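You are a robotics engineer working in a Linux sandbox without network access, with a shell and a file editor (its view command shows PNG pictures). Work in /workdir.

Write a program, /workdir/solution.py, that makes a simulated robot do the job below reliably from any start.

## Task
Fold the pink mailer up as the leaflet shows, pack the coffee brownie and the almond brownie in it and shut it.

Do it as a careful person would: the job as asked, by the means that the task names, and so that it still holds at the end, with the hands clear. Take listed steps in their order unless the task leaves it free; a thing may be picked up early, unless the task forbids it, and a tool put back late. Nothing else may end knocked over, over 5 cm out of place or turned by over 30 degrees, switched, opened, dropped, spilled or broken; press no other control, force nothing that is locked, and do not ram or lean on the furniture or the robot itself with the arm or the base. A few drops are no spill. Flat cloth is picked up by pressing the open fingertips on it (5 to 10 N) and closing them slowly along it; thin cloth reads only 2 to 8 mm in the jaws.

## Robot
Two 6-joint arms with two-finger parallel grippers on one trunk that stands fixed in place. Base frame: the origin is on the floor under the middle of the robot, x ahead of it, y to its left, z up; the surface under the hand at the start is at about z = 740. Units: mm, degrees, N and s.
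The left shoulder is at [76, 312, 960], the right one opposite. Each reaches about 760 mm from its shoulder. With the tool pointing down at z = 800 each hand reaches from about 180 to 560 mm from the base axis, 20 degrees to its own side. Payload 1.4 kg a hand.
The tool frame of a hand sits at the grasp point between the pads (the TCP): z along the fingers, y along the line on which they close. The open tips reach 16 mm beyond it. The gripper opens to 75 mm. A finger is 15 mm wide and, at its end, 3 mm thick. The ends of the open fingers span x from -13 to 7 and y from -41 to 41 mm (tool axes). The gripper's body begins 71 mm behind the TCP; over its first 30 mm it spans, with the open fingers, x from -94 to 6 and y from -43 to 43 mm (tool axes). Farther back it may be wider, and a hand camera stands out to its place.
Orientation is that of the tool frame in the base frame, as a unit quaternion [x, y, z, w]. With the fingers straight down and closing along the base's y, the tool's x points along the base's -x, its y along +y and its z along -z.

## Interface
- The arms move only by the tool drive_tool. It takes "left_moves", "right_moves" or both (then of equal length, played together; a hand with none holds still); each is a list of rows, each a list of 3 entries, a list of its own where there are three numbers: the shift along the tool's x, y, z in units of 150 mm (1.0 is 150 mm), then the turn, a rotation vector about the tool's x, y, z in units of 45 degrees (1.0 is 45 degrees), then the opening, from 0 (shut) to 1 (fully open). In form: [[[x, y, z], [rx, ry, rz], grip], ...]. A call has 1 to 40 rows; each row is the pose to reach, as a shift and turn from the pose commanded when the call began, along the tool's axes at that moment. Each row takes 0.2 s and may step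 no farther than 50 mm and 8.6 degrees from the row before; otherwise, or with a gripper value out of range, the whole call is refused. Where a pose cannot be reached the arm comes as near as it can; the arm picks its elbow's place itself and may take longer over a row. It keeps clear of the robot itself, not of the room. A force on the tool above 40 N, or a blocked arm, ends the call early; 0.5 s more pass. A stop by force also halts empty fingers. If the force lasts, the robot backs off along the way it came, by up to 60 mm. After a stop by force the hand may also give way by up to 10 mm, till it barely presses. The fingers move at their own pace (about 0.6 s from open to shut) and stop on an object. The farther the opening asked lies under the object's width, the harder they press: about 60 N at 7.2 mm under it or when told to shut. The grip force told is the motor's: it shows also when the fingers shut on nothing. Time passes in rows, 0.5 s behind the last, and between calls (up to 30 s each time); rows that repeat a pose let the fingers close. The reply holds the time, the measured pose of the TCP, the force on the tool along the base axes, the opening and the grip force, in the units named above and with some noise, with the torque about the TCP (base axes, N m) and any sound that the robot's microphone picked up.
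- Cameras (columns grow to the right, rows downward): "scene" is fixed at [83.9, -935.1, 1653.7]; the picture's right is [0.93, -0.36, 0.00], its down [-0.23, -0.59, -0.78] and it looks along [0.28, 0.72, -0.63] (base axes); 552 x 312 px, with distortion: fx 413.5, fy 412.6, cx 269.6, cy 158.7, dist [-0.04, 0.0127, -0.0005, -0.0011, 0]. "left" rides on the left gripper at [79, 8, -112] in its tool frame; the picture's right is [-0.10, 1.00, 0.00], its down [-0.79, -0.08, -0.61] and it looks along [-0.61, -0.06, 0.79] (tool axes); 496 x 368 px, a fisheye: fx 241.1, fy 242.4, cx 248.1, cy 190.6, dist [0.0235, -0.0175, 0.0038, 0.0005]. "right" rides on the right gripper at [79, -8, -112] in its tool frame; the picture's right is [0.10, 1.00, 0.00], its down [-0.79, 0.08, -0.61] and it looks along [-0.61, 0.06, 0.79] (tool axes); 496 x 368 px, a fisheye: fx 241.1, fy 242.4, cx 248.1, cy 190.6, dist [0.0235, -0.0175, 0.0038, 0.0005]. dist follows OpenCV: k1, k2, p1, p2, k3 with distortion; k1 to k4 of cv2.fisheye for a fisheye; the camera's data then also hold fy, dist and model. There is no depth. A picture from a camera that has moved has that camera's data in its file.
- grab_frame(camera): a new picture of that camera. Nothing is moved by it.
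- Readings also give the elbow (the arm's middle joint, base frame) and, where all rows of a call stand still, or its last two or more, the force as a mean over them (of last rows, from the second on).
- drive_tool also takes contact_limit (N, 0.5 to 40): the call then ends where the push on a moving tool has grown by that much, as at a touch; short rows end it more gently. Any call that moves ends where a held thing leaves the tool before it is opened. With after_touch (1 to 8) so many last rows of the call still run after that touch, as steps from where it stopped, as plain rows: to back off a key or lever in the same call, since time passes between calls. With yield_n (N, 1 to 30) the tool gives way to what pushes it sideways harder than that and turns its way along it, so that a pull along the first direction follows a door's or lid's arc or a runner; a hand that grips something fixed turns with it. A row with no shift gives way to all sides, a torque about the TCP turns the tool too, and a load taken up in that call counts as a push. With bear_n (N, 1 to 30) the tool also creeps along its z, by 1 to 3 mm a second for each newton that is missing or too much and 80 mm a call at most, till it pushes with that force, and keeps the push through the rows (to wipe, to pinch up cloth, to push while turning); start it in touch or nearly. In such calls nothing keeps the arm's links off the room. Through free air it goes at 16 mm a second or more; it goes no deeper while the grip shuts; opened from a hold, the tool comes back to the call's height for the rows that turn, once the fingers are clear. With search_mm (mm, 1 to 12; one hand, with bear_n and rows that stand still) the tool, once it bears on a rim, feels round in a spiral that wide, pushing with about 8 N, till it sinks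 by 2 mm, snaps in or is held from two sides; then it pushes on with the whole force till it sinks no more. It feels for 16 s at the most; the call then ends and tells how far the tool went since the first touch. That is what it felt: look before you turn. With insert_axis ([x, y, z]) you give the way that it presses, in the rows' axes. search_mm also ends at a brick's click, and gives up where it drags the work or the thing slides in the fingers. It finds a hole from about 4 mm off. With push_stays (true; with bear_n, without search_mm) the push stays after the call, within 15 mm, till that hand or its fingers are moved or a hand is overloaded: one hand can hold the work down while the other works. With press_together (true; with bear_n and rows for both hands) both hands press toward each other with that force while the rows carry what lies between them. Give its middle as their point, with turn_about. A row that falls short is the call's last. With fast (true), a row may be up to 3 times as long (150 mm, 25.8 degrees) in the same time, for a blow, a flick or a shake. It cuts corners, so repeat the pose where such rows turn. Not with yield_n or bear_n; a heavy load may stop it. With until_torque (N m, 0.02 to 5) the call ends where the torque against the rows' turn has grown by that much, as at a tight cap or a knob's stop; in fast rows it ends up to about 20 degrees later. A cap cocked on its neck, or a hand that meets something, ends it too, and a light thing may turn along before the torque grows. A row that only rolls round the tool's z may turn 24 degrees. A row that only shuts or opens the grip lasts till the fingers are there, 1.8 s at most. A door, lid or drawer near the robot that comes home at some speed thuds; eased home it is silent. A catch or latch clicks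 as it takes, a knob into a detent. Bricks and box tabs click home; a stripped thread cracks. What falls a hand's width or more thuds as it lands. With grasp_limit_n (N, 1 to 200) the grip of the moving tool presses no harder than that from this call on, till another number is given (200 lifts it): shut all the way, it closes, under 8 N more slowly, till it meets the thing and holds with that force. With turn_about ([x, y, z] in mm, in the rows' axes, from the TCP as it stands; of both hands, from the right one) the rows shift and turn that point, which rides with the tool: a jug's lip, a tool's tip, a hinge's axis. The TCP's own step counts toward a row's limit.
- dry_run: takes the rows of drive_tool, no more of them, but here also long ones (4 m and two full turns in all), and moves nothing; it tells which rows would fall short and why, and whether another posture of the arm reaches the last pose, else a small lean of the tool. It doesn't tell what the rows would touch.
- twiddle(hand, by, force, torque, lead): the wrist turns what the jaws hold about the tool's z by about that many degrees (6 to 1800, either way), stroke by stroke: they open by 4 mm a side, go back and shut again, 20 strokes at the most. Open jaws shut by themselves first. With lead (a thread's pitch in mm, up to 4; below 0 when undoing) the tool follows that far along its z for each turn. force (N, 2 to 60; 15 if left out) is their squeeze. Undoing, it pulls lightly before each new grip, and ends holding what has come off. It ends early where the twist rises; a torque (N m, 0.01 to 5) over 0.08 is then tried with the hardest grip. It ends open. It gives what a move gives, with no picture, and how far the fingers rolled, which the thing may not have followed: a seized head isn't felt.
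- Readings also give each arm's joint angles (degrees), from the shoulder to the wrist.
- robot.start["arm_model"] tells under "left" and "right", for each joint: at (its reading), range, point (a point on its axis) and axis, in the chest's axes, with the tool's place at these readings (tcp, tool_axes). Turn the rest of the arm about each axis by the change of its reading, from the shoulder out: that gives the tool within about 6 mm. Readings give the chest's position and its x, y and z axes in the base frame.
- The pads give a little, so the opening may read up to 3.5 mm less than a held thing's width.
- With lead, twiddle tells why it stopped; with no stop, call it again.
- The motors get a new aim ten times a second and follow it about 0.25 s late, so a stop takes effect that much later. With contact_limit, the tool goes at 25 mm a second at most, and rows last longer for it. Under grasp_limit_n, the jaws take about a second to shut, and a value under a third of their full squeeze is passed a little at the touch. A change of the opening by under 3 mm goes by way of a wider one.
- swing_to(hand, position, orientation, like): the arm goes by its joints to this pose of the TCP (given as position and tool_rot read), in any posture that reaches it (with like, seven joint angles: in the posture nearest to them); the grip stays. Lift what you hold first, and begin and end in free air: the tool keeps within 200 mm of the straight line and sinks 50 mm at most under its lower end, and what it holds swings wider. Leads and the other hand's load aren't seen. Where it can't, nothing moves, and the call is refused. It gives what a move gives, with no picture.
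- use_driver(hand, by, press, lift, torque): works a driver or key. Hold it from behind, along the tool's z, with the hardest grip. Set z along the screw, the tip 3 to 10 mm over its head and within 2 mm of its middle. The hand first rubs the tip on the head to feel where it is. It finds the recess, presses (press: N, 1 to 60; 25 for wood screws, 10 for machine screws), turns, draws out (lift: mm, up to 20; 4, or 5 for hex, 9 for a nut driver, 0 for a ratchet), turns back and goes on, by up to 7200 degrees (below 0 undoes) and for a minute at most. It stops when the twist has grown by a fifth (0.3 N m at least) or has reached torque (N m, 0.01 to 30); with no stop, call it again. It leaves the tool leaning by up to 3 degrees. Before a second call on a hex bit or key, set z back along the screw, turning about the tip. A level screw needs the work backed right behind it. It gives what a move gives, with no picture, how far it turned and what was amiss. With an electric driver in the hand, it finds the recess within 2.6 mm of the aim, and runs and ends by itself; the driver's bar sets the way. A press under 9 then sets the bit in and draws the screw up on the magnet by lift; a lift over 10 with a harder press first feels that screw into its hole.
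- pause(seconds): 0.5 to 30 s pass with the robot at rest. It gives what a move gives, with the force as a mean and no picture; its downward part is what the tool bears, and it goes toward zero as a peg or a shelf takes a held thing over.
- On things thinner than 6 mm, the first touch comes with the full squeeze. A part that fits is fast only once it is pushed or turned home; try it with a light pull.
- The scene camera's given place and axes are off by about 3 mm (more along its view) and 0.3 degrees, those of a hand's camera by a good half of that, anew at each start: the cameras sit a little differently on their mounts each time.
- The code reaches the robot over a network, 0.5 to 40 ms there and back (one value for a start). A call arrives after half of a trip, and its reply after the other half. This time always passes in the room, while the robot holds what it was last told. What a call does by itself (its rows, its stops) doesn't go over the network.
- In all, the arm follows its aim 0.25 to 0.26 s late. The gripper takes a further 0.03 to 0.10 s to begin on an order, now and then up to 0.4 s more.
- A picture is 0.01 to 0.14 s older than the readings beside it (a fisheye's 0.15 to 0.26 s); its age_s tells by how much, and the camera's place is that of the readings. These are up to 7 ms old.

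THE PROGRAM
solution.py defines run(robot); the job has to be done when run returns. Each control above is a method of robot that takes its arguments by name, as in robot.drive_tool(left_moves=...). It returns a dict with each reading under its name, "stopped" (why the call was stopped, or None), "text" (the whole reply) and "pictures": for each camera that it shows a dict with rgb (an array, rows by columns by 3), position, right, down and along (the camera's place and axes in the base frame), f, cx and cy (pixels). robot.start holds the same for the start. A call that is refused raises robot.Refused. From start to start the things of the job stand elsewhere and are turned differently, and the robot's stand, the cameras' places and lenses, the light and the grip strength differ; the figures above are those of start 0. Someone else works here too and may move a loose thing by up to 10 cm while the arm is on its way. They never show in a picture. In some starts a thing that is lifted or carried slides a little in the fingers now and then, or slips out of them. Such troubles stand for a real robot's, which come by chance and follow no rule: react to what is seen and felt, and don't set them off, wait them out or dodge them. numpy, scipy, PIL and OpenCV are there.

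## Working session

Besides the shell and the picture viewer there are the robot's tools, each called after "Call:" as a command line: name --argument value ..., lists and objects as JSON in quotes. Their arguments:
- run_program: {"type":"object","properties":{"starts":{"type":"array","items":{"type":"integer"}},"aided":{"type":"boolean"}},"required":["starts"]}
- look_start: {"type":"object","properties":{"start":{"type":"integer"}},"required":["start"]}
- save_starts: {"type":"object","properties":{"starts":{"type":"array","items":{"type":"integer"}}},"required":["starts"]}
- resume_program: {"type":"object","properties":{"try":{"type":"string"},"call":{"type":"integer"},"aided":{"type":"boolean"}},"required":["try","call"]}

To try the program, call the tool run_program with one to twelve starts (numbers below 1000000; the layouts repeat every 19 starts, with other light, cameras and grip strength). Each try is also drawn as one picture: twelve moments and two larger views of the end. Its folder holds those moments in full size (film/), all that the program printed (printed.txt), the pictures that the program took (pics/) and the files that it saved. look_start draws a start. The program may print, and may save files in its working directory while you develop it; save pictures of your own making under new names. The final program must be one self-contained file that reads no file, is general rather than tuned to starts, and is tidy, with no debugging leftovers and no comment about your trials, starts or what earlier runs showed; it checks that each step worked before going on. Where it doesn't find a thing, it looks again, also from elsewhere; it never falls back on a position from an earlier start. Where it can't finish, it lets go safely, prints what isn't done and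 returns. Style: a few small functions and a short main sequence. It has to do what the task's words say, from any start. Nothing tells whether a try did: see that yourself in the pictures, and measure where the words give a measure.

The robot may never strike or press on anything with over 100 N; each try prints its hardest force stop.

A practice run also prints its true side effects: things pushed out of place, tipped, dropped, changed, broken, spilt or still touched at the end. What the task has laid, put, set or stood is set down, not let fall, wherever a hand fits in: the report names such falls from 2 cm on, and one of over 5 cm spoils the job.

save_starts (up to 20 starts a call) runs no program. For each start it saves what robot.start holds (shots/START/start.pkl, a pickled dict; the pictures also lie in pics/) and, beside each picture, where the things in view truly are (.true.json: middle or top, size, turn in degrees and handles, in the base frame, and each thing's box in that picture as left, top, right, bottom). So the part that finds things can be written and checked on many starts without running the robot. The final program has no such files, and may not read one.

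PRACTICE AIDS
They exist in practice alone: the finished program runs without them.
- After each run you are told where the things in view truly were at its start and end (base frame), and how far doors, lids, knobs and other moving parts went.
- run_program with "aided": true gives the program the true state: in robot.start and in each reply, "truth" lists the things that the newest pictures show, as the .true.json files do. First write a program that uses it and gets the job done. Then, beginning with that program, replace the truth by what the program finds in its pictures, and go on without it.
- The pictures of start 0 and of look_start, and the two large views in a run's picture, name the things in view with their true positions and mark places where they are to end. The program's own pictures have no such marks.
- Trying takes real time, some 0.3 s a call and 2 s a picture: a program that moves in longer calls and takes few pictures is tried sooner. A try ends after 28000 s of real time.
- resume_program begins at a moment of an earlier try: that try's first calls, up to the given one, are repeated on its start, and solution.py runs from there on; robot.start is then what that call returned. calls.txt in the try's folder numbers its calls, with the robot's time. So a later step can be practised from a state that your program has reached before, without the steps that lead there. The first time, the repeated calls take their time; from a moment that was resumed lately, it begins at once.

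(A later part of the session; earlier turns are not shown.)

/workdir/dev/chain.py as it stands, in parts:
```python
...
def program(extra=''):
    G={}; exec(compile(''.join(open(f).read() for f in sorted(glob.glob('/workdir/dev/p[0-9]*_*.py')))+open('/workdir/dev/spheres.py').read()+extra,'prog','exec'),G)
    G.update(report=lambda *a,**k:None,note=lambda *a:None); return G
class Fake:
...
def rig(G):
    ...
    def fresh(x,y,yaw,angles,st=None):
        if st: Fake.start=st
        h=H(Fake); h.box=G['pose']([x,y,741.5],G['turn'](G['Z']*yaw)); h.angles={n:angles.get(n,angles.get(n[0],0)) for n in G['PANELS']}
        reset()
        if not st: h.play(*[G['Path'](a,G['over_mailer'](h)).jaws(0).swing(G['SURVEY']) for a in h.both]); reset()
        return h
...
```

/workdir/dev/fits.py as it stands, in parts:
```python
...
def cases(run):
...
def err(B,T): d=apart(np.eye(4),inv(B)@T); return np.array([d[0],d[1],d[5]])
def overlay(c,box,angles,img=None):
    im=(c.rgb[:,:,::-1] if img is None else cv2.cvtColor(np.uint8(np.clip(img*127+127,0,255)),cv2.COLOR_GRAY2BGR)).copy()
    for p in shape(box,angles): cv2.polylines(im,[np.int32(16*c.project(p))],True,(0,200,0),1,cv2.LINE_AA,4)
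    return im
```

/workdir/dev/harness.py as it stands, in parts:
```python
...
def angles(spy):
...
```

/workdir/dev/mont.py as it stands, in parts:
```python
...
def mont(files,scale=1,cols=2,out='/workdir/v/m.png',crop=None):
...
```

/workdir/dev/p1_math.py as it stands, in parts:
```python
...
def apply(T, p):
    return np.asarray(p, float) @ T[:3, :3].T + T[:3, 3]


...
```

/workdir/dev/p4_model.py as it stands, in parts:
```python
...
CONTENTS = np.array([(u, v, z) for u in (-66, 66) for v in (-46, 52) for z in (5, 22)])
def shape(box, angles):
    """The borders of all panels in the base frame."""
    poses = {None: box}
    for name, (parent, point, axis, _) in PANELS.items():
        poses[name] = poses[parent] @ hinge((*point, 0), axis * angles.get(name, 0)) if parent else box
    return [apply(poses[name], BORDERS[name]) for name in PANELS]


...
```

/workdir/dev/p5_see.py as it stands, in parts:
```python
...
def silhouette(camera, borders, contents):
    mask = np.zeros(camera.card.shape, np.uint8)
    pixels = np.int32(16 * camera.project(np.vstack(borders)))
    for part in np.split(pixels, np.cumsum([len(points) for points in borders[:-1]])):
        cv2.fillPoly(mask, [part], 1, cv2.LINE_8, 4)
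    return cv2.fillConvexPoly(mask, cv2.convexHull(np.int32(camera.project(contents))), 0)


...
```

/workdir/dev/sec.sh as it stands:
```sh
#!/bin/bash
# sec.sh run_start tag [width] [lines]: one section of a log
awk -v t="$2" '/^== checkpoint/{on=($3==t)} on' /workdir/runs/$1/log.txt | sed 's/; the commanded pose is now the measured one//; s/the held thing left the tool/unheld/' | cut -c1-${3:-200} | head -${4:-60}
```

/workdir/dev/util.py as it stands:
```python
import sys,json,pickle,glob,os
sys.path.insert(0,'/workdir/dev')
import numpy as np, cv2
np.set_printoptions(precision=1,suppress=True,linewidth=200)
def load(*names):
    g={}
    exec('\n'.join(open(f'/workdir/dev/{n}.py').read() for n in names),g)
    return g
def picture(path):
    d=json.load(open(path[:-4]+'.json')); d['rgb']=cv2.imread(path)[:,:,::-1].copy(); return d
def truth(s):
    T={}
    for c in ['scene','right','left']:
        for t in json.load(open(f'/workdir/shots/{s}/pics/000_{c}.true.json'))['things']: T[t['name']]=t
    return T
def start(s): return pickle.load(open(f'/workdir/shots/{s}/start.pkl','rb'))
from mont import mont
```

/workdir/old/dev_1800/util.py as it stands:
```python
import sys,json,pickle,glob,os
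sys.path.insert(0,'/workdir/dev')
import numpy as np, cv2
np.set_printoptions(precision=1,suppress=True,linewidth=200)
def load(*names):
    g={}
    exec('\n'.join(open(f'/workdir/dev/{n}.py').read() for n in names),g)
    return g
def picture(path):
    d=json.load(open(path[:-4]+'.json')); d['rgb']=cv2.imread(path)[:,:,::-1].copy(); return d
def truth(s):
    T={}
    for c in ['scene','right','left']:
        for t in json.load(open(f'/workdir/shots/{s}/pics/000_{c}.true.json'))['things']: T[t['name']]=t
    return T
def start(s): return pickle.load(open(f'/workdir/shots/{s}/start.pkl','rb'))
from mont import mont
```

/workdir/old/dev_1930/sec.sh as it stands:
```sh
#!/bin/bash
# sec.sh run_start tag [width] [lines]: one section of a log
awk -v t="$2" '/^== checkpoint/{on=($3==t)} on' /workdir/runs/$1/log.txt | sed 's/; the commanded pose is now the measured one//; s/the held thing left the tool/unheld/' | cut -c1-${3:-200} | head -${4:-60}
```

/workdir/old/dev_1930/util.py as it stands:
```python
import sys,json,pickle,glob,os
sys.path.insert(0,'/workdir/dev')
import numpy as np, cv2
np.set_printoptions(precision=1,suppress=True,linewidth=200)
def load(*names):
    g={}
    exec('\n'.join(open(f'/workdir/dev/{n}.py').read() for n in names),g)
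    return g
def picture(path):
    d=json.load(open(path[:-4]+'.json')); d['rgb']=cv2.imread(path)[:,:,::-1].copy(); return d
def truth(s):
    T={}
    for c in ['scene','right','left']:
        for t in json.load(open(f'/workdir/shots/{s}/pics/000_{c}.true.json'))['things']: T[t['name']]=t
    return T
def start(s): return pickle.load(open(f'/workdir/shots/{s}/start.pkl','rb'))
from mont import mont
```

```bash
cd /workdir/dev; for s in 049_start12 049_start0 049_start5; do echo $s; ./sec.sh $s raise_sides 130 70 | grep -E "rim|click|fit|rolled" | head -42; done
```

```text
049_start12
#388 rolled:  | l tip(-105,-2,57) off(-8,2,1) F(4,1,-23) g47 | r tip(84,36,40) off(-5,12,15) F(-3,2,-7) g16
#392 rim 7 14 0:  | r tip(93,-39,71) off(-3,3,5) F(0,1,-16) g8
#393 rim 10.2 25 -2:  | r tip(94,-43,66) off(-1,-1,0) F(0,0,-25) g10
#395 rim 7 14 -3:  | l tip(-147,-8,118) off(0,-2,-1) F(0,0,0) g47 | r tip(91,-39,70) off(-5,3,4) F(1,0,-15) g9
#396 rim 10.2 27 -3:  | r tip(93,-43,62) off(-2,-1,-4) F(2,-2,-23) g10
  #397 t=797.3 ['heard: click, click'] @ press_rim:3<lock_side:10<raise_side:10
#397 rim 7 14 -6:  | r tip(89,-38,68) off(-6,4,3) F(2,-1,-13) g10
#404 fit 0.98 0.4s true(431,-9,-88) err(-0.8,-0.1,0.4) Lid=-0[-4] Rfe=90 Rbe=90 Ro=90 Rr=79[90] Ri=100[90] Lfe=89[86] Lbe=75[85] L
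#407 rim 8 13 0: Rbe=90 Ro=90 Rr=79 Ri=100 Lbe=75 box=424,-20,-88,0 | r tip(95,-38,69) off(-1,4,3) F(0,0,-14) g10
#419 rolled:  | l tip(-84,39,40) off(5,16,16) F(2,-1,-4) g18 | r tip(96,-38,69) off(1,4,3) F(-1,-1,-14) g9
#422 rim 7 14 0:  | l tip(-92,-33,70) off(4,9,4) F(-1,-4,-11) g10
#423 rim 7 14 -3: 
#424 rim 10.2 27 -3:  | l tip(-93,-38,62) off(3,4,-4) F(-3,-5,-20) g12
#425 rim 7 14 -6:  | l tip(-90,-35,69) off(5,7,3) F(-2,-4,-11) g12
#426 rim 10.2 28 -6:  | l tip(-92,-39,61) off(3,3,-5) F(-3,-5,-21) g12
#427 rim 7 14 -3:  | l tip(-90,-36,69) off(4,7,4) F(-1,-3,-13) g9
  #428 STOPPED stopped in row 12 (left hand): the arm was blocked @ press_rim:3<lock_side:13<raise_side:10
#429 rim 7 14 -6:  | l tip(-91,-37,68) off(5,4,2) F(-2,-2,-12) g10 | r tip(97,-36,70) off(0,0,0) F(0,0,0) g10
#430 rim 10.2 30 -6:  | l tip(-91,-42,60) off(5,0,-6) F(-3,-4,-23) g17
  #431 STOPPED stopped in row 5 (left hand): unheld @ press_rim:3<lock_side:10<raise_side:10
  #432 STOPPED stopped in row 2 (left hand): unheld @ press_rim:3<lock_side:10<raise_side:10
#433 rim 7 14 0:  | l tip(-93,-37,70) off(2,6,4) F(0,-2,-14) g9
#434 rim 10.2 28 0:  | l tip(-96,-41,65) off(-1,1,-1) F(0,-1,-27) g11
#435 rim 7 14 -3:  | l tip(-92,-38,69) off(5,3,2) F(-1,-1,-13) g10
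#436 rim 10.2 30 -3:  | l tip(-94,-43,61) off(2,-1,-5) F(-2,-3,-25) g12
#437 rim 7 14 -9:  | l tip(-88,-39,68) off(8,3,2) F(-2,-1,-13) g12
#438 rim 10.2 30 -9:  | l tip(-90,-43,61) off(5,-1,-5) F(-3,-2,-24) g13
#439 rim 7 14 -3:  | l tip(-90,-39,70) off(4,4,4) F(-1,-1,-15) g9
#440 rim 10.2 27 -3:  | l tip(-93,-42,66) off(2,0,0) F(-1,0,-26) g10
#441 rim 7 14 -6:  | l tip(-89,-39,69) off(8,2,2) F(-2,-1,-13) g10
#442 rim 10.2 28 -6:  | l tip(-91,-42,61) off(4,0,-5) F(-3,-3,-23) g12
  #443 STOPPED stopped in row 5 (left hand): unheld @ press_rim:3<lock_side:10<raise_side:10
#444 rim 7 14 -3:  | l tip(-90,-38,70) off(5,5,4) F(-1,-1,-14) g9
#445 rim 10.2 29.5 -3:  | l tip(-93,-42,65) off(2,0,-1) F(-1,-1,-28) g10
#446 rim 7 14 -6:  | l tip(-89,-39,68) off(8,3,1) F(-2,-2,-12) g10
  #447 t=927.0 ['heard: click, click'] @ press_rim:3<lock_side:13<raise_side:10
#447 rim 10.2 30 -6:  | l tip(-92,-42,60) off(3,0,-6) F(-3,-3,-23) g11
  #448 STOPPED stopped in row 4 (left hand): unheld @ press_rim:3<lock_side:10<raise_side:10
#449 rim 7 14 0:  | l tip(-92,-38,68) off(2,5,3) F(-1,-2,-13) g9
#455 fit 0.97 0.3s true(440,-7,-91) err(-0.9,-1.0,0.2) Rfe=90 Ro=90 Rr=83[90] Ri=96[90] Lfe=90 Lo=90 Lr=80[90] Li=100[90]
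049_start0
#381 rolled:  | r tip(86,36,37) off(-3,12,13) F(-3,0,-5) g17
#383 rim 7 14 0:  | r tip(93,-41,72) off(-2,1,6) F(-1,3,-19) g9
#386 rim 7 14 -3:  | l tip(-150,-17,118) off(0,-4,-5) F(-1,0,2) g48 | r tip(90,-40,71) off(-4,3,4) F(1,1,-16) g9
  #387 t=791.1 ['heard: click, click'] @ press_rim:3<lock_side:13<raise_side:10
#387 rim 10.2 27 -3:  | r tip(93,-43,63) off(-3,-1,-3) F(1,-1,-25) g10
#388 rim 7 14 -6:  | r tip(89,-39,70) off(-8,2,4) F(2,0,-15) g10
#395 fit 0.98 0.4s true(432,-10,-89) err(-0.4,-0.1,0.4) Rfe=90 Rbe=90 Ro=90 Rr=87[90] Ri=93 Lfe=84[87] Lbe=81 Li=15[11]
#401 rim 8 13 0: Rbe=90 Ro=90 Rr=87 Ri=93 Lfe=84 box=431,-16,-89,0 | r tip(94,-41,71) off(-1,1,5) F(-1,2,-17) g9
#415 rolled:  | l tip(-88,38,36) off(2,14,12) F(2,-2,-3) g16 | r tip(95,-40,71) off(-1,2,5) F(-1,2,-17) g9
#418 rim 7 14 0:  | l tip(-94,-37,68) off(2,5,2) F(-1,-2,-13) g10
#419 rim 7 14 -3: 
#420 rim 10.2 27 -3:  | l tip(-95,-42,62) off(0,0,-4) F(-1,-3,-23) g12
#421 rim 7 14 -6:  | l tip(-92,-38,68) off(3,4,2) F(-1,-2,-13) g11
#422 rim 10.2 28 -6:  | l tip(-95,-41,61) off(1,1,-5) F(-1,-3,-23) g12
#423 rim 7 14 -3:  | l tip(-92,-39,68) off(2,4,3) F(0,-1,-14) g10
  #424 t=879.5 ['heard: click, click'] @ press_rim:3<lock_side:13<raise_side:10
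#424 rim 10.2 29.5 -3:  | l tip(-95,-44,63) off(1,-2,-3) F(-1,0,-28) g10
#425 rim 7 14 -6:  | l tip(-92,-40,67) off(4,1,0) F(-1,-1,-12) g11
#432 fit 0.97 0.4s true(443,-11,-93) err(-0.6,1.3,0.4) Lid=-0 Rfe=90 Ro=90 Rr=89 Ri=90 Lfe=90 Lo=90 Lr=89 Li=90
049_start5
#488 rolled:  | r tip(89,42,46) off(-2,17,21) F(-3,1,-7) g18
#490 rim 7 14 0:  | r tip(92,-32,71) off(-3,10,5) F(1,-4,-12) g9
#491 rim 10.2 25 -2:  | r tip(92,-36,65) off(-3,6,-1) F(2,-5,-20) g10
#493 rim 7 14 -3:  | l tip(-149,-2,118) off(-1,2,-2) F(0,-1,1) g48 | r tip(92,-33,70) off(-4,9,4) F(1,-4,-12) g9
#494 rim 10.2 27 -3:  | r tip(92,-38,63) off(-4,4,-3) F(3,-5,-21) g11
#495 rim 7 14 -6:  | r tip(90,-33,70) off(-6,9,4) F(2,-4,-11) g10
#496 rim 10.2 28 -6:  | r tip(90,-38,63) off(-6,4,-3) F(3,-5,-22) g11
  #497 STOPPED stopped in row 5 (right hand): unheld @ press_rim:3<lock_side:10<raise_side:10
#498 rim 7 14 -3:  | l tip(-148,-1,121) off(0,3,1) F(0,0,0) g48 | r tip(90,-35,70) off(-5,8,5) F(1,-3,-13) g9
#500 rim 7 14 -6: 
#501 rim 10.2 30 -6:  | r tip(89,-40,61) off(-7,2,-5) F(3,-4,-23) g11
  #502 STOPPED stopped in row 4 (right hand): unheld @ press_rim:3<lock_side:10<raise_side:10
#503 rim 7 14 0:  | r tip(91,-36,68) off(-4,8,4) F(1,-3,-12) g9
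  #504 t=990.7 ['heard: click, click'] @ press_rim:3<lock_side:13<raise_side:10
#505 rim 7 14 -3:  | r tip(88,-37,69) off(-7,4,2) F(2,-2,-12) g9
#512 fit 0.97 0.3s true(428,-5,-92) err(-0.9,-0.1,0.6) Lid=-2[-6] Rfe=90 Rbe=90 Ro=90 Rr=79[90] Ri=100[90] Lfe=90[95] Lbe=79[85] L
#518 rim 8 13 0: Rbe=90 Ro=90 Rr=79 Ri=100 Lbe=79 box=430,-10,-92,0 | r tip(90,-41,70) off(-5,1,4) F(1,1,-15) g10
#527 rolled:  | l tip(-69,52,69) off(20,28,45) F(4,8,-18) g17 | r tip(104,-38,70) off(8,4,4) F(-4,0,-16) g9
#534 fit 0.97 0.6s true(445,-20,-103) err(-0.9,1.4,0.6) Lid=-2 Rfe=90 Rbe=90 Ro=90 Rr=84[90] Ri=96[90] Lfe=90[95] Lr=39[5] Li=24[6
#541 rim 8 13 0: Rr=84 Ri=96 Lr=39 Li=24 box=447,-25,-103,0 | r tip(92,-41,70) off(-4,1,4) F(0,1,-15) g9
#557 rolled:  | l tip(-88,27,36) off(2,3,11) F(3,5,-9) g18 | r tip(95,-40,69) off(-1,2,3) F(-1,1,-15) g9
#559 rim 7 14 0:  | l tip(-91,-41,80) off(4,1,14) F(1,7,-24) g19 | r tip(96,-39,69) off(0,3,3) F(-1,0,-15) g9
#560 rim 7 14 -3: 
#562 rim 7 14 -6:  | l tip(-86,-37,77) off(10,4,11) F(-2,3,-19) g18 | r tip(100,-34,71) off(3,3,0) F(-1,-1,0) g9
  #563 STOPPED stopped in row 10 (left hand): the arm was blocked @ press_rim:3<lock_side:13<raise_side:10
  #564 t=1130.2 ['heard: click, click'] @ press_rim:3<lock_side:10<raise_side:10
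#564 rim 7 14 -3:  | l tip(-87,-36,79) off(7,6,12) F(-1,3,-19) g10 | r tip(102,-33,72) off(1,1,0) F(0,0,0) g9
#571 fit 0.97 0.3s true(459,-28,-108) err(-0.1,-0.5,0.7) Rfe=90 Rbe=90 Ro=90 Rr=86 Ri=93 Lfe=90 Lo=90 Lr=80[90]
```

```bash
cd /workdir/dev; cat > t9.py <<'E'
from chain import *
import multiprocessing as mp
def one(a):
    x,y,yaw=a
    G=program(); fresh,W,reset=rig(G); out=[]
    A={'front':85,'back':85,'front ear':90,'back ear':90,'outer':90,'rim':90,'inner':90}
    G['locate']=lambda *a,**k:None
    for name,f in (('left',lambda h:(G['take_side'](h,h.right),G['fold_ear'](h,h.left,'back'),G['roll_side'](h,h.left),G['lock_side'](h,h.left,None))),('lid',lambda h:(G['fold_wings'](h),G['tuck_in'](h,h.right)))):
        h=fresh(x,y,yaw,A); h.angles['back']=88; f(h); out.append(f"{name} lim{W['limit']:.0f}@{W['at']['limit']} told{W['told']:.0f} tr{W['trunk']:.0f}")
    return f'{a} '+' | '.join(out)
with mp.Pool(2) as p:
    for l in p.imap(one,[(435,0,-90),(410,0,-90),(460,0,-90),(480,0,-90),(435,0,-98),(435,0,-82),(455,-20,-98),(455,20,-82),(455,20,-98),(455,-20,-82),(420,0,-100),(420,0,-80)]): print(l)
E
python3 t9.py; cat sub.py
```

```text
(435, 0, -90) left lim9@roll_side:9.14/31 told39 tr102 | lid lim2@leave_wing:1.3/20 told24 tr40
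(410, 0, -90) left lim3@roll_side:9.14/31 told38 tr80 | lid lim0@leave_wing:1.3/20 told24 tr15
(460, 0, -90) left lim14@roll_side:9.14/31 told40 tr124 | lid lim4@leave_wing:1.3/20 told25 tr55
(480, 0, -90) left lim18@roll_side:9.7/31 told41 tr143 | lid lim5@tuck_in:29.4/5 told26 tr64
(435, 0, -98) left lim13@roll_side:9.8/31 told30 tr117 | lid lim0@fold_wings:11.29/32 told22 tr18
(435, 0, -82) left lim0@roll_side:9.11/31 told46 tr71 | lid lim0@fold_wings:11.29/32 told25 tr18
(455, -20, -98) left lim15@roll_side:9.8/31 told35 tr137 | lid lim3@leave_wing:1.3/20 told24 tr38
(455, 20, -82) left lim2@roll_side:9.14/31 told44 tr90 | lid lim2@prop_lid:4.5/9 told25 tr38
(455, 20, -98) left lim2@fold_ear:15.15/18 told28 tr137 | lid lim0@fold_wings:11.29/32 told22 tr38
(455, -20, -82) left lim1@roll_side:9.12/31 told48 tr91 | lid lim0@fold_wings:11.29/32 told25 tr38
(420, 0, -100) left lim12@roll_side:9.8/31 told26 tr100 | lid lim0@fold_wings:11.29/32 told19 tr-3
(420, 0, -80) left lim0@roll_side:9.9/31 told47 tr51 | lid lim0@fold_wings:11.29/32 told25 tr-3
def sub(f,a,b):
    f='/workdir/dev/'+f; s=open(f).read(); assert s.count(a)==1,(f,a,s.count(a)); open(f,'w').write(s.replace(a,b))
```

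```bash
cd /workdir/dev; cat fits.py pics.py; grep -h -B1 "SUPERVISED" ../runs/049*/log.txt | grep fit | cut -c1-220; grep -h " fit " ../runs/049*/log.txt | awk '{print $3}' | sort | uniq -c
```

```text
"""offline tracker data"""
import sys,glob; sys.path.insert(0,'/workdir/dev')
from util import *
from chain import program
G=program(); globals().update({k:v for k,v in G.items() if not k.startswith('__') and k not in('start','truth','program')})
def cases(run):
    d=sorted(glob.glob(f'/workdir/runs/{run}*'))[0]; S={s['n']:s for s in pickle.load(open(d+'/shots.pkl','rb'))}; F=pickle.load(open(d+'/fits.pkl','rb')); off=np.eye(4); out=[]
    for f in F:
        cams=[]
        for n in f['ns']:
            c=Camera(S[n]['pic']); c.pose=S[n]['pose']; c.rgb=S[n]['pic']['rgb']; cams.append(c)
        if not cams[0].fisheye:
            if f['true'][0] is not None: off=f['out'][0]@inv(f['true'][0])
            continue
        if f['true'][0] is None: continue
        out.append(dict(f,cams=cams,B=f.get('off',off)@f['true'][0],A=f['true'][1],at=S[n]['at']))
    return out
def err(B,T): d=apart(np.eye(4),inv(B)@T); return np.array([d[0],d[1],d[5]])
def overlay(c,box,angles,img=None):
    im=(c.rgb[:,:,::-1] if img is None else cv2.cvtColor(np.uint8(np.clip(img*127+127,0,255)),cv2.COLOR_GRAY2BGR)).copy()
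    for p in shape(box,angles): cv2.polylines(im,[np.int32(16*c.project(p))],True,(0,200,0),1,cv2.LINE_AA,4)
    return im
#!/usr/bin/env python3
"""pics.py run scale cols n1 n2 ... [crop=l,t,r,b]: montage of the program's pictures by call number"""
import sys; sys.path.insert(0,'/workdir/dev')
from util import *
S=pickle.load(open(sorted(glob.glob(f'/workdir/runs/{sys.argv[1]}*'))[0]+'/shots.pkl','rb')); crop=None; ims=[]
for a in sys.argv[4:]:
    if a.startswith('crop='): crop=list(map(int,a[5:].split(',')))
for a in sys.argv[4:]:
    if a.isdigit():
        s=min(S,key=lambda s:abs(s['n']-int(a))); im=s['pic']['rgb'][:,:,::-1].copy()
        if crop and s['cam']=='scene': im=im[crop[1]:crop[3],crop[0]:crop[2]].copy()
        cv2.putText(im,str(s['n']),(3,12),0,0.4,(0,255,255),1); ims.append(im)
mont(ims,float(sys.argv[2]),int(sys.argv[3]))
#332 fit 0.98 0.7s true(409,-17,-86) err(-1.4,0.9,-0.4) Rbe=5[0] Ri=15 Lbe=42[85] Li=15
#404 fit 0.97 1.2s true(434,-4,-89) err(1.1,3.0,0.7) Rfe=88[85] Rbe=92[85] Ro=1[67] Rr=1[60] Ri=20[60] Lfe=88[85] Lbe=72[86] Li=15[20]
#491 fit 0.97 0.6s true(443,-10,-95) err(-1.9,-2.3,-0.5) Rfe=90 Rbe=90 Ro=90 Rr=88 Ri=92 Lfe=82[88] Lbe=78[72] Li=22[60]
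#543 fit 0.96 0.5s true(448,1,-98) err(-0.2,3.2,-0.3) Lid=-0[-4] Rfe=90 Rbe=90 Ro=90 Rr=88 Ri=92 Lfe=85[82] Lbe=70[78] Li=21[60]
#597 fit 0.95 0.5s true(454,5,-100) err(-0.9,0.5,-0.1) Lid=-0[-4] Rfe=90 Rbe=90 Ro=90 Rr=88 Ri=92 Lfe=84 Lbe=61[70] Li=22[59]
#369 fit 0.98 0.9s true(434,140,-94) err(-2.6,0.8,0.3) F=76 B=61 Rfe=90[85] Rbe=90[85] Rr=1[16] Ri=2[12] Lfe=89[85] Lbe=79[84]
#391 fit 0.97 1.3s true(438,150,-88) err(-0.9,3.3,1.0) F=76 B=63[68] Lid=-1[-6] Ro=52[65] Rr=38[14] Ri=13[27] Lfe=77[89] Lbe=72[79]
#451 fit 0.90 0.9s true(452,229,-91) err(27.7,-21.5,12.8) F=61[88] B=53[56] Rfe=90 Rbe=90[102] Ro=54[58] Rr=38[4] Ri=12[58] Lfe=22[77] Lbe=79[72]
#438 fit 0.96 1.2s true(433,135,-94) err(-0.5,12.2,-0.3) F=76[62] B=67[76] Lid=1[-6] Rfe=90[81] Rbe=90[85] Rr=1[-7] Ri=2[34] Lfe=86 Lbe=82[86]
#462 fit 0.97 1.2s true(439,242,-88) err(6.7,-8.0,3.2) F=59[67] B=61[58] Lid=-0[4] Rfe=90[99] Rbe=90[97] Ro=45 Rr=7[-8] Ri=10[42] Lfe=68[86]
#493 fit 0.45 0.8s true(434,341,-83) err(59.8,-14.0,23.9) F=60[84] B=63[84] Lid=-0[8] Rfe=90 Rbe=89 Ro=35[46] Rr=28[57] Ri=10[61] Lfe=68 Lbe=64[82]
#399 fit 0.98 1.1s true(431,132,-92) err(-2.7,4.8,-0.7) F=76[72] B=63[67] Rfe=90[85] Rbe=91 Rr=1[29] Ri=2[-4] Lfe=90[86] Lbe=80[85]
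#426 fit 0.50 0.9s true(312,-118,-6) err(-17.6,23.3,-108.4) F=30[90] B=55[90] Rfe=89 Rbe=90 Ro=76[60] Rr=15[2] Ri=7[30] Lfe=90 Lbe=75[80]
#431 fit 0.65 1.7s true(226,-214,-7) err(-39.1,11.8,-1.3) F=30 B=55[72] Lid=-0[-6] Tk=1[12] Rfe=89 Rbe=90 Ro=83[72] Rr=13 Ri=4[7] Lfe=89 Lbe=75
#438 fit 0.88 1.2s true(225,-191,-80) err(-0.2,61.5,121.1) F=30[18] B=61[21] Lid=-1[-4] Rfe=89[22] Rbe=90[115] Rw=1[114] Ro=42[-4] Rr=10[66] Ri=2[60] Lfe=70[89] Lbe=75[54] Li=19[12]
#534 fit 0.97 0.6s true(445,-20,-103) err(-0.9,1.4,0.6) Lid=-2 Rfe=90 Rbe=90 Ro=90 Rr=84[90] Ri=96[90] Lfe=90[95] Lr=39[5] Li=24[60]
#673 fit 0.46 0.5s true(398,-126,-93) err(-23.7,-42.0,5.7) B=86[90] Lid=-14[12] Tk=93[56] Rbe=90 Rw=50[90] Ro=90 Rr=94[84] Ri=86[96] Lbe=90 Lw=51[92] Lr=95[90] Li=84[90]
#192 fit 0.76 0.2s true(348,22,-138) err(-41.7,-81.6,33.4) B=52[73] Lid=1[-6]
#197 fit 0.97 1.6s true(348,22,-138) err(-1.0,-0.4,-0.0) F=0[4] B=52 Lid=1[-6] Tk=-0[12] Rw=1[10] Rr=1[4] Lw=0[4]
#377 fit 0.88 1.5s true(423,43,-92) err(-42.4,74.6,11.1) F=62[25] B=51[138] Rfe=101[88] Rbe=96[73] Ro=49[62] Rr=82[39] Ri=98[46] Lfe=90[94] Lbe=79[84] Lr=0[-5] Li=13
#407 fit 0.57 0.7s true(548,50,-120) err(0.2,-7.2,1.1) F=53[88] B=41[4] Rfe=109[90] Rbe=100[90] Ro=69[90] Rr=71[90] Ri=109[90] Lfe=90 Lo=8[0] Lr=-2[74] Li=13
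#483 fit 0.92 0.9s true(577,49,-146) err(19.7,-5.5,6.6) F=63[88] B=41[36] Lid=-1[10] Rfe=100[109] Rbe=96[100] Rw=1[13] Ro=29[69] Rr=57[71] Ri=77[109] Lfe=81[90] Lo=10[30]
#336 fit 0.98 1.2s true(476,0,-91) err(1.9,4.5,1.2) Rfe=90[86] Rbe=87 Ro=8[74] Rr=6[60] Ri=76[60] Lfe=85[89] Lbe=80[84] Li=16
#390 fit 0.92 1.0s true(476,0,-87) err(12.7,14.4,5.4) Rfe=81 Rbe=88 Ro=7[81] Rr=6[60] Ri=79[60] Lfe=85 Lbe=76[71] Li=16[19]
#448 fit 0.98 1.4s true(471,1,-84) err(0.7,0.6,-0.4) Rfe=72[81] Rbe=83[88] Ro=10[7] Rr=6[24] Ri=79[64] Lfe=86 Lbe=74[77] Li=16
#467 fit 0.91 1.3s true(430,137,-91) err(2.5,27.8,1.3) F=76[39] B=68[83] Lid=1[-8] Rfe=90[62] Rbe=92[85] Rr=1[-7] Ri=3[10] Lfe=87 Lbe=80[85]
#491 fit 0.96 1.0s true(436,138,-84) err(-1.3,15.7,-1.9) F=76[61] B=70[76] Lid=-0[-4] Rfe=90 Rr=28[-8] Ri=25[18] Lfe=68[87] Lbe=68[80]
#522 fit 0.99 1.2s true(463,189,-76) err(4.8,4.7,0.3) F=57[54] B=54[60] Lid=-1[-7] Rfe=90 Rbe=92[97] Rr=26[5] Ri=23[30] Lfe=42[68] Lbe=63[68]
      1 0.45
      1 0.46
      1 0.50
      1 0.57
      1 0.65
      1 0.76
      2 0.88
      2 0.90
      2 0.91
      2 0.92
      2 0.93
      2 0.94
      2 0.95
     12 0.96
     58 0.97
    122 0.98
     47 0.99
      1 1.00
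```

```bash
cd /workdir/dev; for s in 13 7 18; do ./sec.sh 049_start$s turn_ears 190 24; done; for d in ../runs/049*; do awk '/^== checkpoint/{on=($3=="turn_ears")} on' $d/log.txt | grep " fit " | tail -1 | cut -c1-170; done
```

```text
== checkpoint turn_ears call 294 t=580.3
  #301 STOPPED stopped in row 10 (left hand): the force on the tool passed its limit at 40 N (the readings are from after the @ fold_ear:17<fold_ears:2<bend:5
#308 fit 0.98 0.4s true(431,1,-93) err(-0.5,0.5,-0.6) Rbe=5[0] Ri=15 Lbe=1 Li=15
  #317 t=622.1 ["left hand out of reach, approached as far as the arm can: row 1 (row 1: the arm can't take that pose from this posture; short by 18.0 mm and 2.0 degrees)"] @ fold_ear:13<fol
#319 back ear top: box=433,4,-93,0 | l tip(-86,57,10) off(-28,4,-16) F(4,0,2) g0 | r tip(155,-16,0) off(15,-4,-3) F(-3,0,-17) g55
#320 back ear free:  | l tip(-179,41,57) off(0,3,-6) F(-1,-1,2) g0
#325 front ear top:  | l tip(-54,-56,31) off(3,-9,7) F(1,0,-3) g0
#326 front ear free:  | l tip(-177,-32,59) off(2,0,1) F(-1,0,0) g0
#332 fit 0.98 0.7s true(409,-17,-86) err(-1.4,0.9,-0.4) Rbe=5[0] Ri=15 Lbe=42[85] Li=15
   SUPERVISED
#336 slid 1/7:  | l tip(-136,22,2) off(0,-7,-1) F(-1,3,-5) g0 | r tip(123,2,4) off(5,-5,1) F(-3,3,-7) g0
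#337 slid 5/7:  | l tip(-143,41,2) off(-1,-1,-1) F(-1,3,-5) g0 | r tip(115,14,5) off(3,1,2) F(-3,3,-6) g0
#338 slid 9/7: 
#344 fit 0.99 0.5s true(432,-3,-88) err(-2.0,-1.1,-0.8) Rbe=5 Ri=15 Lbe=41 Li=15
#350 back ear top: Lbe=41 box=434,0,-88,0 | l tip(-54,59,31) off(0,0,3) F(2,3,-3) g0 | r tip(142,-17,-1) off(2,-4,-3) F(0,0,-16) g55
#351 back ear free:  | l tip(-180,44,67) off(-1,-3,-1) F(0,1,0) g0
#353 front ear top:  | l tip(-55,-57,23) off(0,-10,0) F(1,-1,-1) g0
#354 front ear free:  | l tip(-180,-33,59) off(-1,-1,1) F(1,0,-1) g0
#360 fit 0.99 0.4s true(432,-3,-89) err(-1.0,-0.1,-0.5) Rbe=5 Ri=15 Lfe=89[85] Lbe=78[86] Li=15
#369 back ear top: Lfe=89 Lbe=78 box=434,0,-89,0 | l tip(-141,-12,0) off(-1,0,-2) F(0,0,-16) g55 | r tip(57,57,24) off(1,-2,-4) F(0,1,0) g0
#370 back ear free:  | r tip(182,50,66) off(1,4,0) F(0,-1,0) g0
#374 front ear top:  | r tip(58,-60,27) off(2,-7,0) F(-3,-1,-2) g0
#375 front ear free:  | r tip(181,-37,62) off(1,2,1) F(0,0,0) g0
#381 fit 0.98 0.5s true(432,-3,-89) err(-3.0,-1.1,-0.1) Rfe=88[85] Rbe=83 Ri=15 Lfe=89[85] Lbe=78[86] Li=15
== checkpoint turn_ears call 282 t=538.7
#289 back ear top:  | l tip(-57,55,28) off(0,1,0) F(0,1,0) g0 | r tip(141,-12,1) off(1,0,0) F(0,0,-17) g55
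#290 back ear free:  | l tip(-181,42,63) off(-1,4,1) F(0,-1,0) g0
#293 front ear top:  | l tip(-54,-55,24) off(2,-7,0) F(0,-1,-1) g0
#294 front ear free:  | l tip(-179,-29,58) off(1,4,0) F(-1,-1,1) g0
#300 fit 0.99 0.4s true(430,0,-93) err(0.9,1.0,-0.1) Ri=14 Lfe=89[85] Lbe=80[85] Li=15
#309 back ear top: Lfe=89 Lbe=80 | l tip(-142,-15,0) off(-1,-3,-2) F(0,0,-16) g55 | r tip(56,60,32) off(-1,1,2) F(-1,2,-2) g0
#310 back ear free:  | r tip(178,49,67) off(-1,5,1) F(1,-1,0) g0
#313 front ear top:  | r tip(53,-57,29) off(-1,-6,2) F(-1,-1,-2) g0
#314 front ear free:  | r tip(179,-36,61) off(-1,3,0) F(1,-1,0) g0
#320 fit 0.99 0.7s true(430,0,-93) err(-0.1,1.0,-0.3) Rfe=89[85] Rbe=81[85] Ri=14 Lfe=89[85] Lbe=80[85] Li=15
== checkpoint turn_ears call 342 t=635.0
#351 back ear top: Rfe=-2 Lfe=-2 box=439,0,-89,0 | l tip(-56,57,32) off(1,4,5) F(1,2,-2) g0 | r tip(142,-12,1) off(2,-2,-2) F(0,0,-16) g55
#352 back ear free:  | l tip(-180,41,61) off(-1,3,-1) F(0,-1,1) g0
#356 front ear top:  | l tip(-56,-54,25) off(1,-8,1) F(1,-1,-1) g0
#357 front ear free:  | l tip(-179,-31,57) off(0,2,-1) F(0,0,0) g0
#363 fit 0.99 0.6s true(434,-2,-90) err(-0.9,2.5,-0.1) Ri=15 Lfe=87 Lbe=82[85] Li=14
#370 back ear top: Lfe=87 Lbe=82 | l tip(-141,-13,2) off(-1,-1,0) F(0,0,-17) g55 | r tip(58,54,28) off(3,-1,0) F(-3,4,-3) g0
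#371 back ear free:  | r tip(181,42,62) off(2,0,-2) F(0,0,1) g0
#374 front ear top:  | r tip(53,-60,23) off(-2,-7,-3) F(1,-1,0) g0
#375 front ear free:  | r tip(182,-39,60) off(2,0,-3) F(0,0,1) g0
#381 fit 0.99 0.5s true(434,-3,-90) err(-2.7,0.7,-0.1) Rfe=91[86] Rbe=80[85] Ri=15 Lfe=87 Lbe=82[86] Li=14
#363 fit 0.98 0.5s true(430,0,-89) err(-3.0,1.1,0.2) Rfe=91[87] Rbe=81[85] Ri=15 Lfe=86 Lbe=81 Li=15
#370 fit 0.99 0.7s true(429,-1,-88) err(-0.4,-0.5,0.2) Rfe=90[86] Rbe=79[86] Ri=15 Lfe=89[86] Lbe=81[85] Li=16
#381 fit 0.98 0.5s true(432,-3,-89) err(-3.0,-1.1,-0.1) Rfe=88[85] Rbe=83 Ri=15 Lfe=89[85] Lbe=78[86] Li=15
#312 fit 0.98 0.6s true(434,3,-92) err(-1.5,0.6,-0.2) Rfe=91[85] Rbe=80[85] Ri=15 Lfe=89[85] Lbe=79[84] Li=15
#381 fit 0.99 0.5s true(434,-3,-90) err(-2.7,0.7,-0.1) Rfe=91[86] Rbe=80[85] Ri=15 Lfe=87 Lbe=82[86] Li=14
#340 fit 0.99 0.6s true(434,-1,-90) err(-1.2,1.2,-0.5) Rfe=90[85] Rbe=82[88] Ri=15 Lfe=90[86] Lbe=81[85] Li=15
#466 fit 0.98 0.5s true(436,2,-93) err(-3.1,1.3,0.0) Rfe=91[85] Rbe=81[85] Ri=15 Lfe=90[95] Lbe=83 Li=14
#347 fit 0.98 0.6s true(435,-1,-94) err(-0.4,0.8,0.4) Rfe=91[88] Rbe=77[85] Rw=1[4] Ri=19 Lfe=91[94] Lbe=79[84] Li=13
#320 fit 0.99 0.7s true(430,0,-93) err(-0.1,1.0,-0.3) Rfe=89[85] Rbe=81[85] Ri=14 Lfe=89[85] Lbe=80[85] Li=15
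#282 fit 0.98 0.4s true(433,3,-92) err(-1.0,0.5,-0.3) Rfe=90[86] Rbe=79[85] Ri=15 Lfe=86 Lbe=80[86] Li=15
#409 fit 0.99 0.6s true(432,1,-88) err(0.1,0.4,-0.6) Rfe=90[85] Rbe=80[85] Ri=15 Lfe=87 Lbe=80[85] Li=15
```

```bash
cd /workdir/dev; cat > t10.py <<'E'
from fits import *
import multiprocessing as mp
def score(c,box,angles):
    borders=shape(box,angles); M=[silhouette(cam,borders,apply(box,CONTENTS*('front' in c['locked']))) for cam in c['cams']]
    inside=np.concatenate([cam.card[m>0] for cam,m in zip(c['cams'],M)])
    out=sum(np.maximum(cam.card,0)[m==0].sum() for cam,m in zip(c['cams'],M))
    return inside.sum()/max(abs(inside).sum(),2000), inside.sum()/(abs(inside).sum()+out+1)
def one(run):
    R=[]
    for c in cases(run):
        e=err(c['B'],c['out'][0]); R.append((run,c['ns'][0],*score(c,*c['out'][:2]),np.hypot(*e[:2]),abs(e[2]),score(c,c['B'],{**c['out'][1],**c['A']})[1]))
    return R
runs=[d.split('/')[-1] for d in sorted(glob.glob('/workdir/runs/049*'))]
with mp.Pool(2) as p: R=sum(p.map(one,runs),[])
good=[r for r in R if r[4]<5 and r[5]<2.5]; bad=[r for r in R if r not in good]
print('good',len(good),np.percentile([r[3] for r in good],[0,2,10,50,100]).round(2))
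for r in sorted(good,key=lambda r:r[3])[:8]: print(r[0],r[1],np.round(r[2:],2))
print('bad')
for r in bad: print(r[0],r[1],np.round(r[2:],2))
E
python3 t10.py 2>&1 | tail -40
```

```text
good 217 [0.3 0.4 0.5 0.9 0.9]
049_start12 517 [0.7 0.3 3.5 0.5 0.5]
049_start12 368 [0.7 0.3 0.6 0.2 0.4]
049_start6 446 [0.6 0.3 0.5 0.7 0.8]
049_start7 318 [0.7 0.4 1.  0.3 0.4]
049_start5 464 [0.6 0.4 3.4 0.  0.4]
049_start0 361 [0.7 0.4 3.2 0.1 0.4]
049_start5 635 [0.7 0.4 0.8 0.  0.6]
049_start6 345 [0.7 0.4 0.9 0.4 0.4]
bad
049_start16 449 [ 0.9  0.8 35.1 12.8  0.9]
049_start18 436 [ 1.   0.8 12.2  0.3  0.9]
049_start18 460 [ 1.   0.8 10.4  3.2  0.8]
049_start18 491 [ 0.5  0.3 61.4 23.9  0.6]
049_start2 397 [1.  0.9 5.4 0.7 0.9]
049_start2 424 [  0.5   0.4  29.2 108.4   0.3]
049_start2 429 [ 0.7  0.5 40.9  1.3  0.3]
049_start2 436 [  0.9   0.7  61.5 121.1   0.5]
049_start5 671 [ 0.5  0.2 48.3  5.7 -0. ]
049_start6 190 [ 0.7  0.6 91.6 33.4  0.9]
049_start6 375 [ 0.9  0.5 85.8 11.1  0.2]
049_start6 405 [0.6 0.4 7.2 1.1 0.2]
049_start6 481 [ 0.9  0.6 20.4  6.6  0.7]
049_start8 388 [ 0.9  0.8 19.2  5.4  0.8]
049_start9 465 [ 0.9  0.8 27.9  1.4  0.8]
049_start9 489 [ 0.9  0.8 15.7  1.9  0.8]
049_start9 520 [1.  0.9 6.7 0.3 0.8]
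```

```bash
cd /workdir/dev; ls -la p*.py | head -20; python3 - <<'E'
from fits import *
C=cases('049_start7'); c=[c for c in C if c['ns'][0]==318][0]
ims=[overlay(cam,*c['out'][:2]) for cam in c['cams']]+[overlay(cam,*c['out'][:2],img=cam.card) for cam in c['cams']]
mont(ims,1,2)
E
```

```text
-rw-r--r-- 1 agent agent  2193 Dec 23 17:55 p1_math.py
-rw-r--r-- 1 agent agent 14848 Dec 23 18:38 p2_arm.py
-rw-r--r-- 1 agent agent  2558 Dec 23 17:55 p3_cam.py
-rw-r--r-- 1 agent agent  3714 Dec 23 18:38 p4_model.py
-rw-r--r-- 1 agent agent  8500 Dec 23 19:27 p5_see.py
-rw-r--r-- 1 agent agent  3072 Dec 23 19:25 p6_moves.py
-rw-r--r-- 1 agent agent  7122 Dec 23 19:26 p6z_look.py
-rw-r--r-- 1 agent agent 10131 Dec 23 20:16 p7_fold.py
-rw-r--r-- 1 agent agent  6684 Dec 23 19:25 p8_pack.py
-rw-r--r-- 1 agent agent  4709 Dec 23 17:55 p9_lid.py
-rw-r--r-- 1 agent agent  3720 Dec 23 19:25 p9z_main.py
-rw-r--r-- 1 agent agent   733 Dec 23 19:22 pics.py
```

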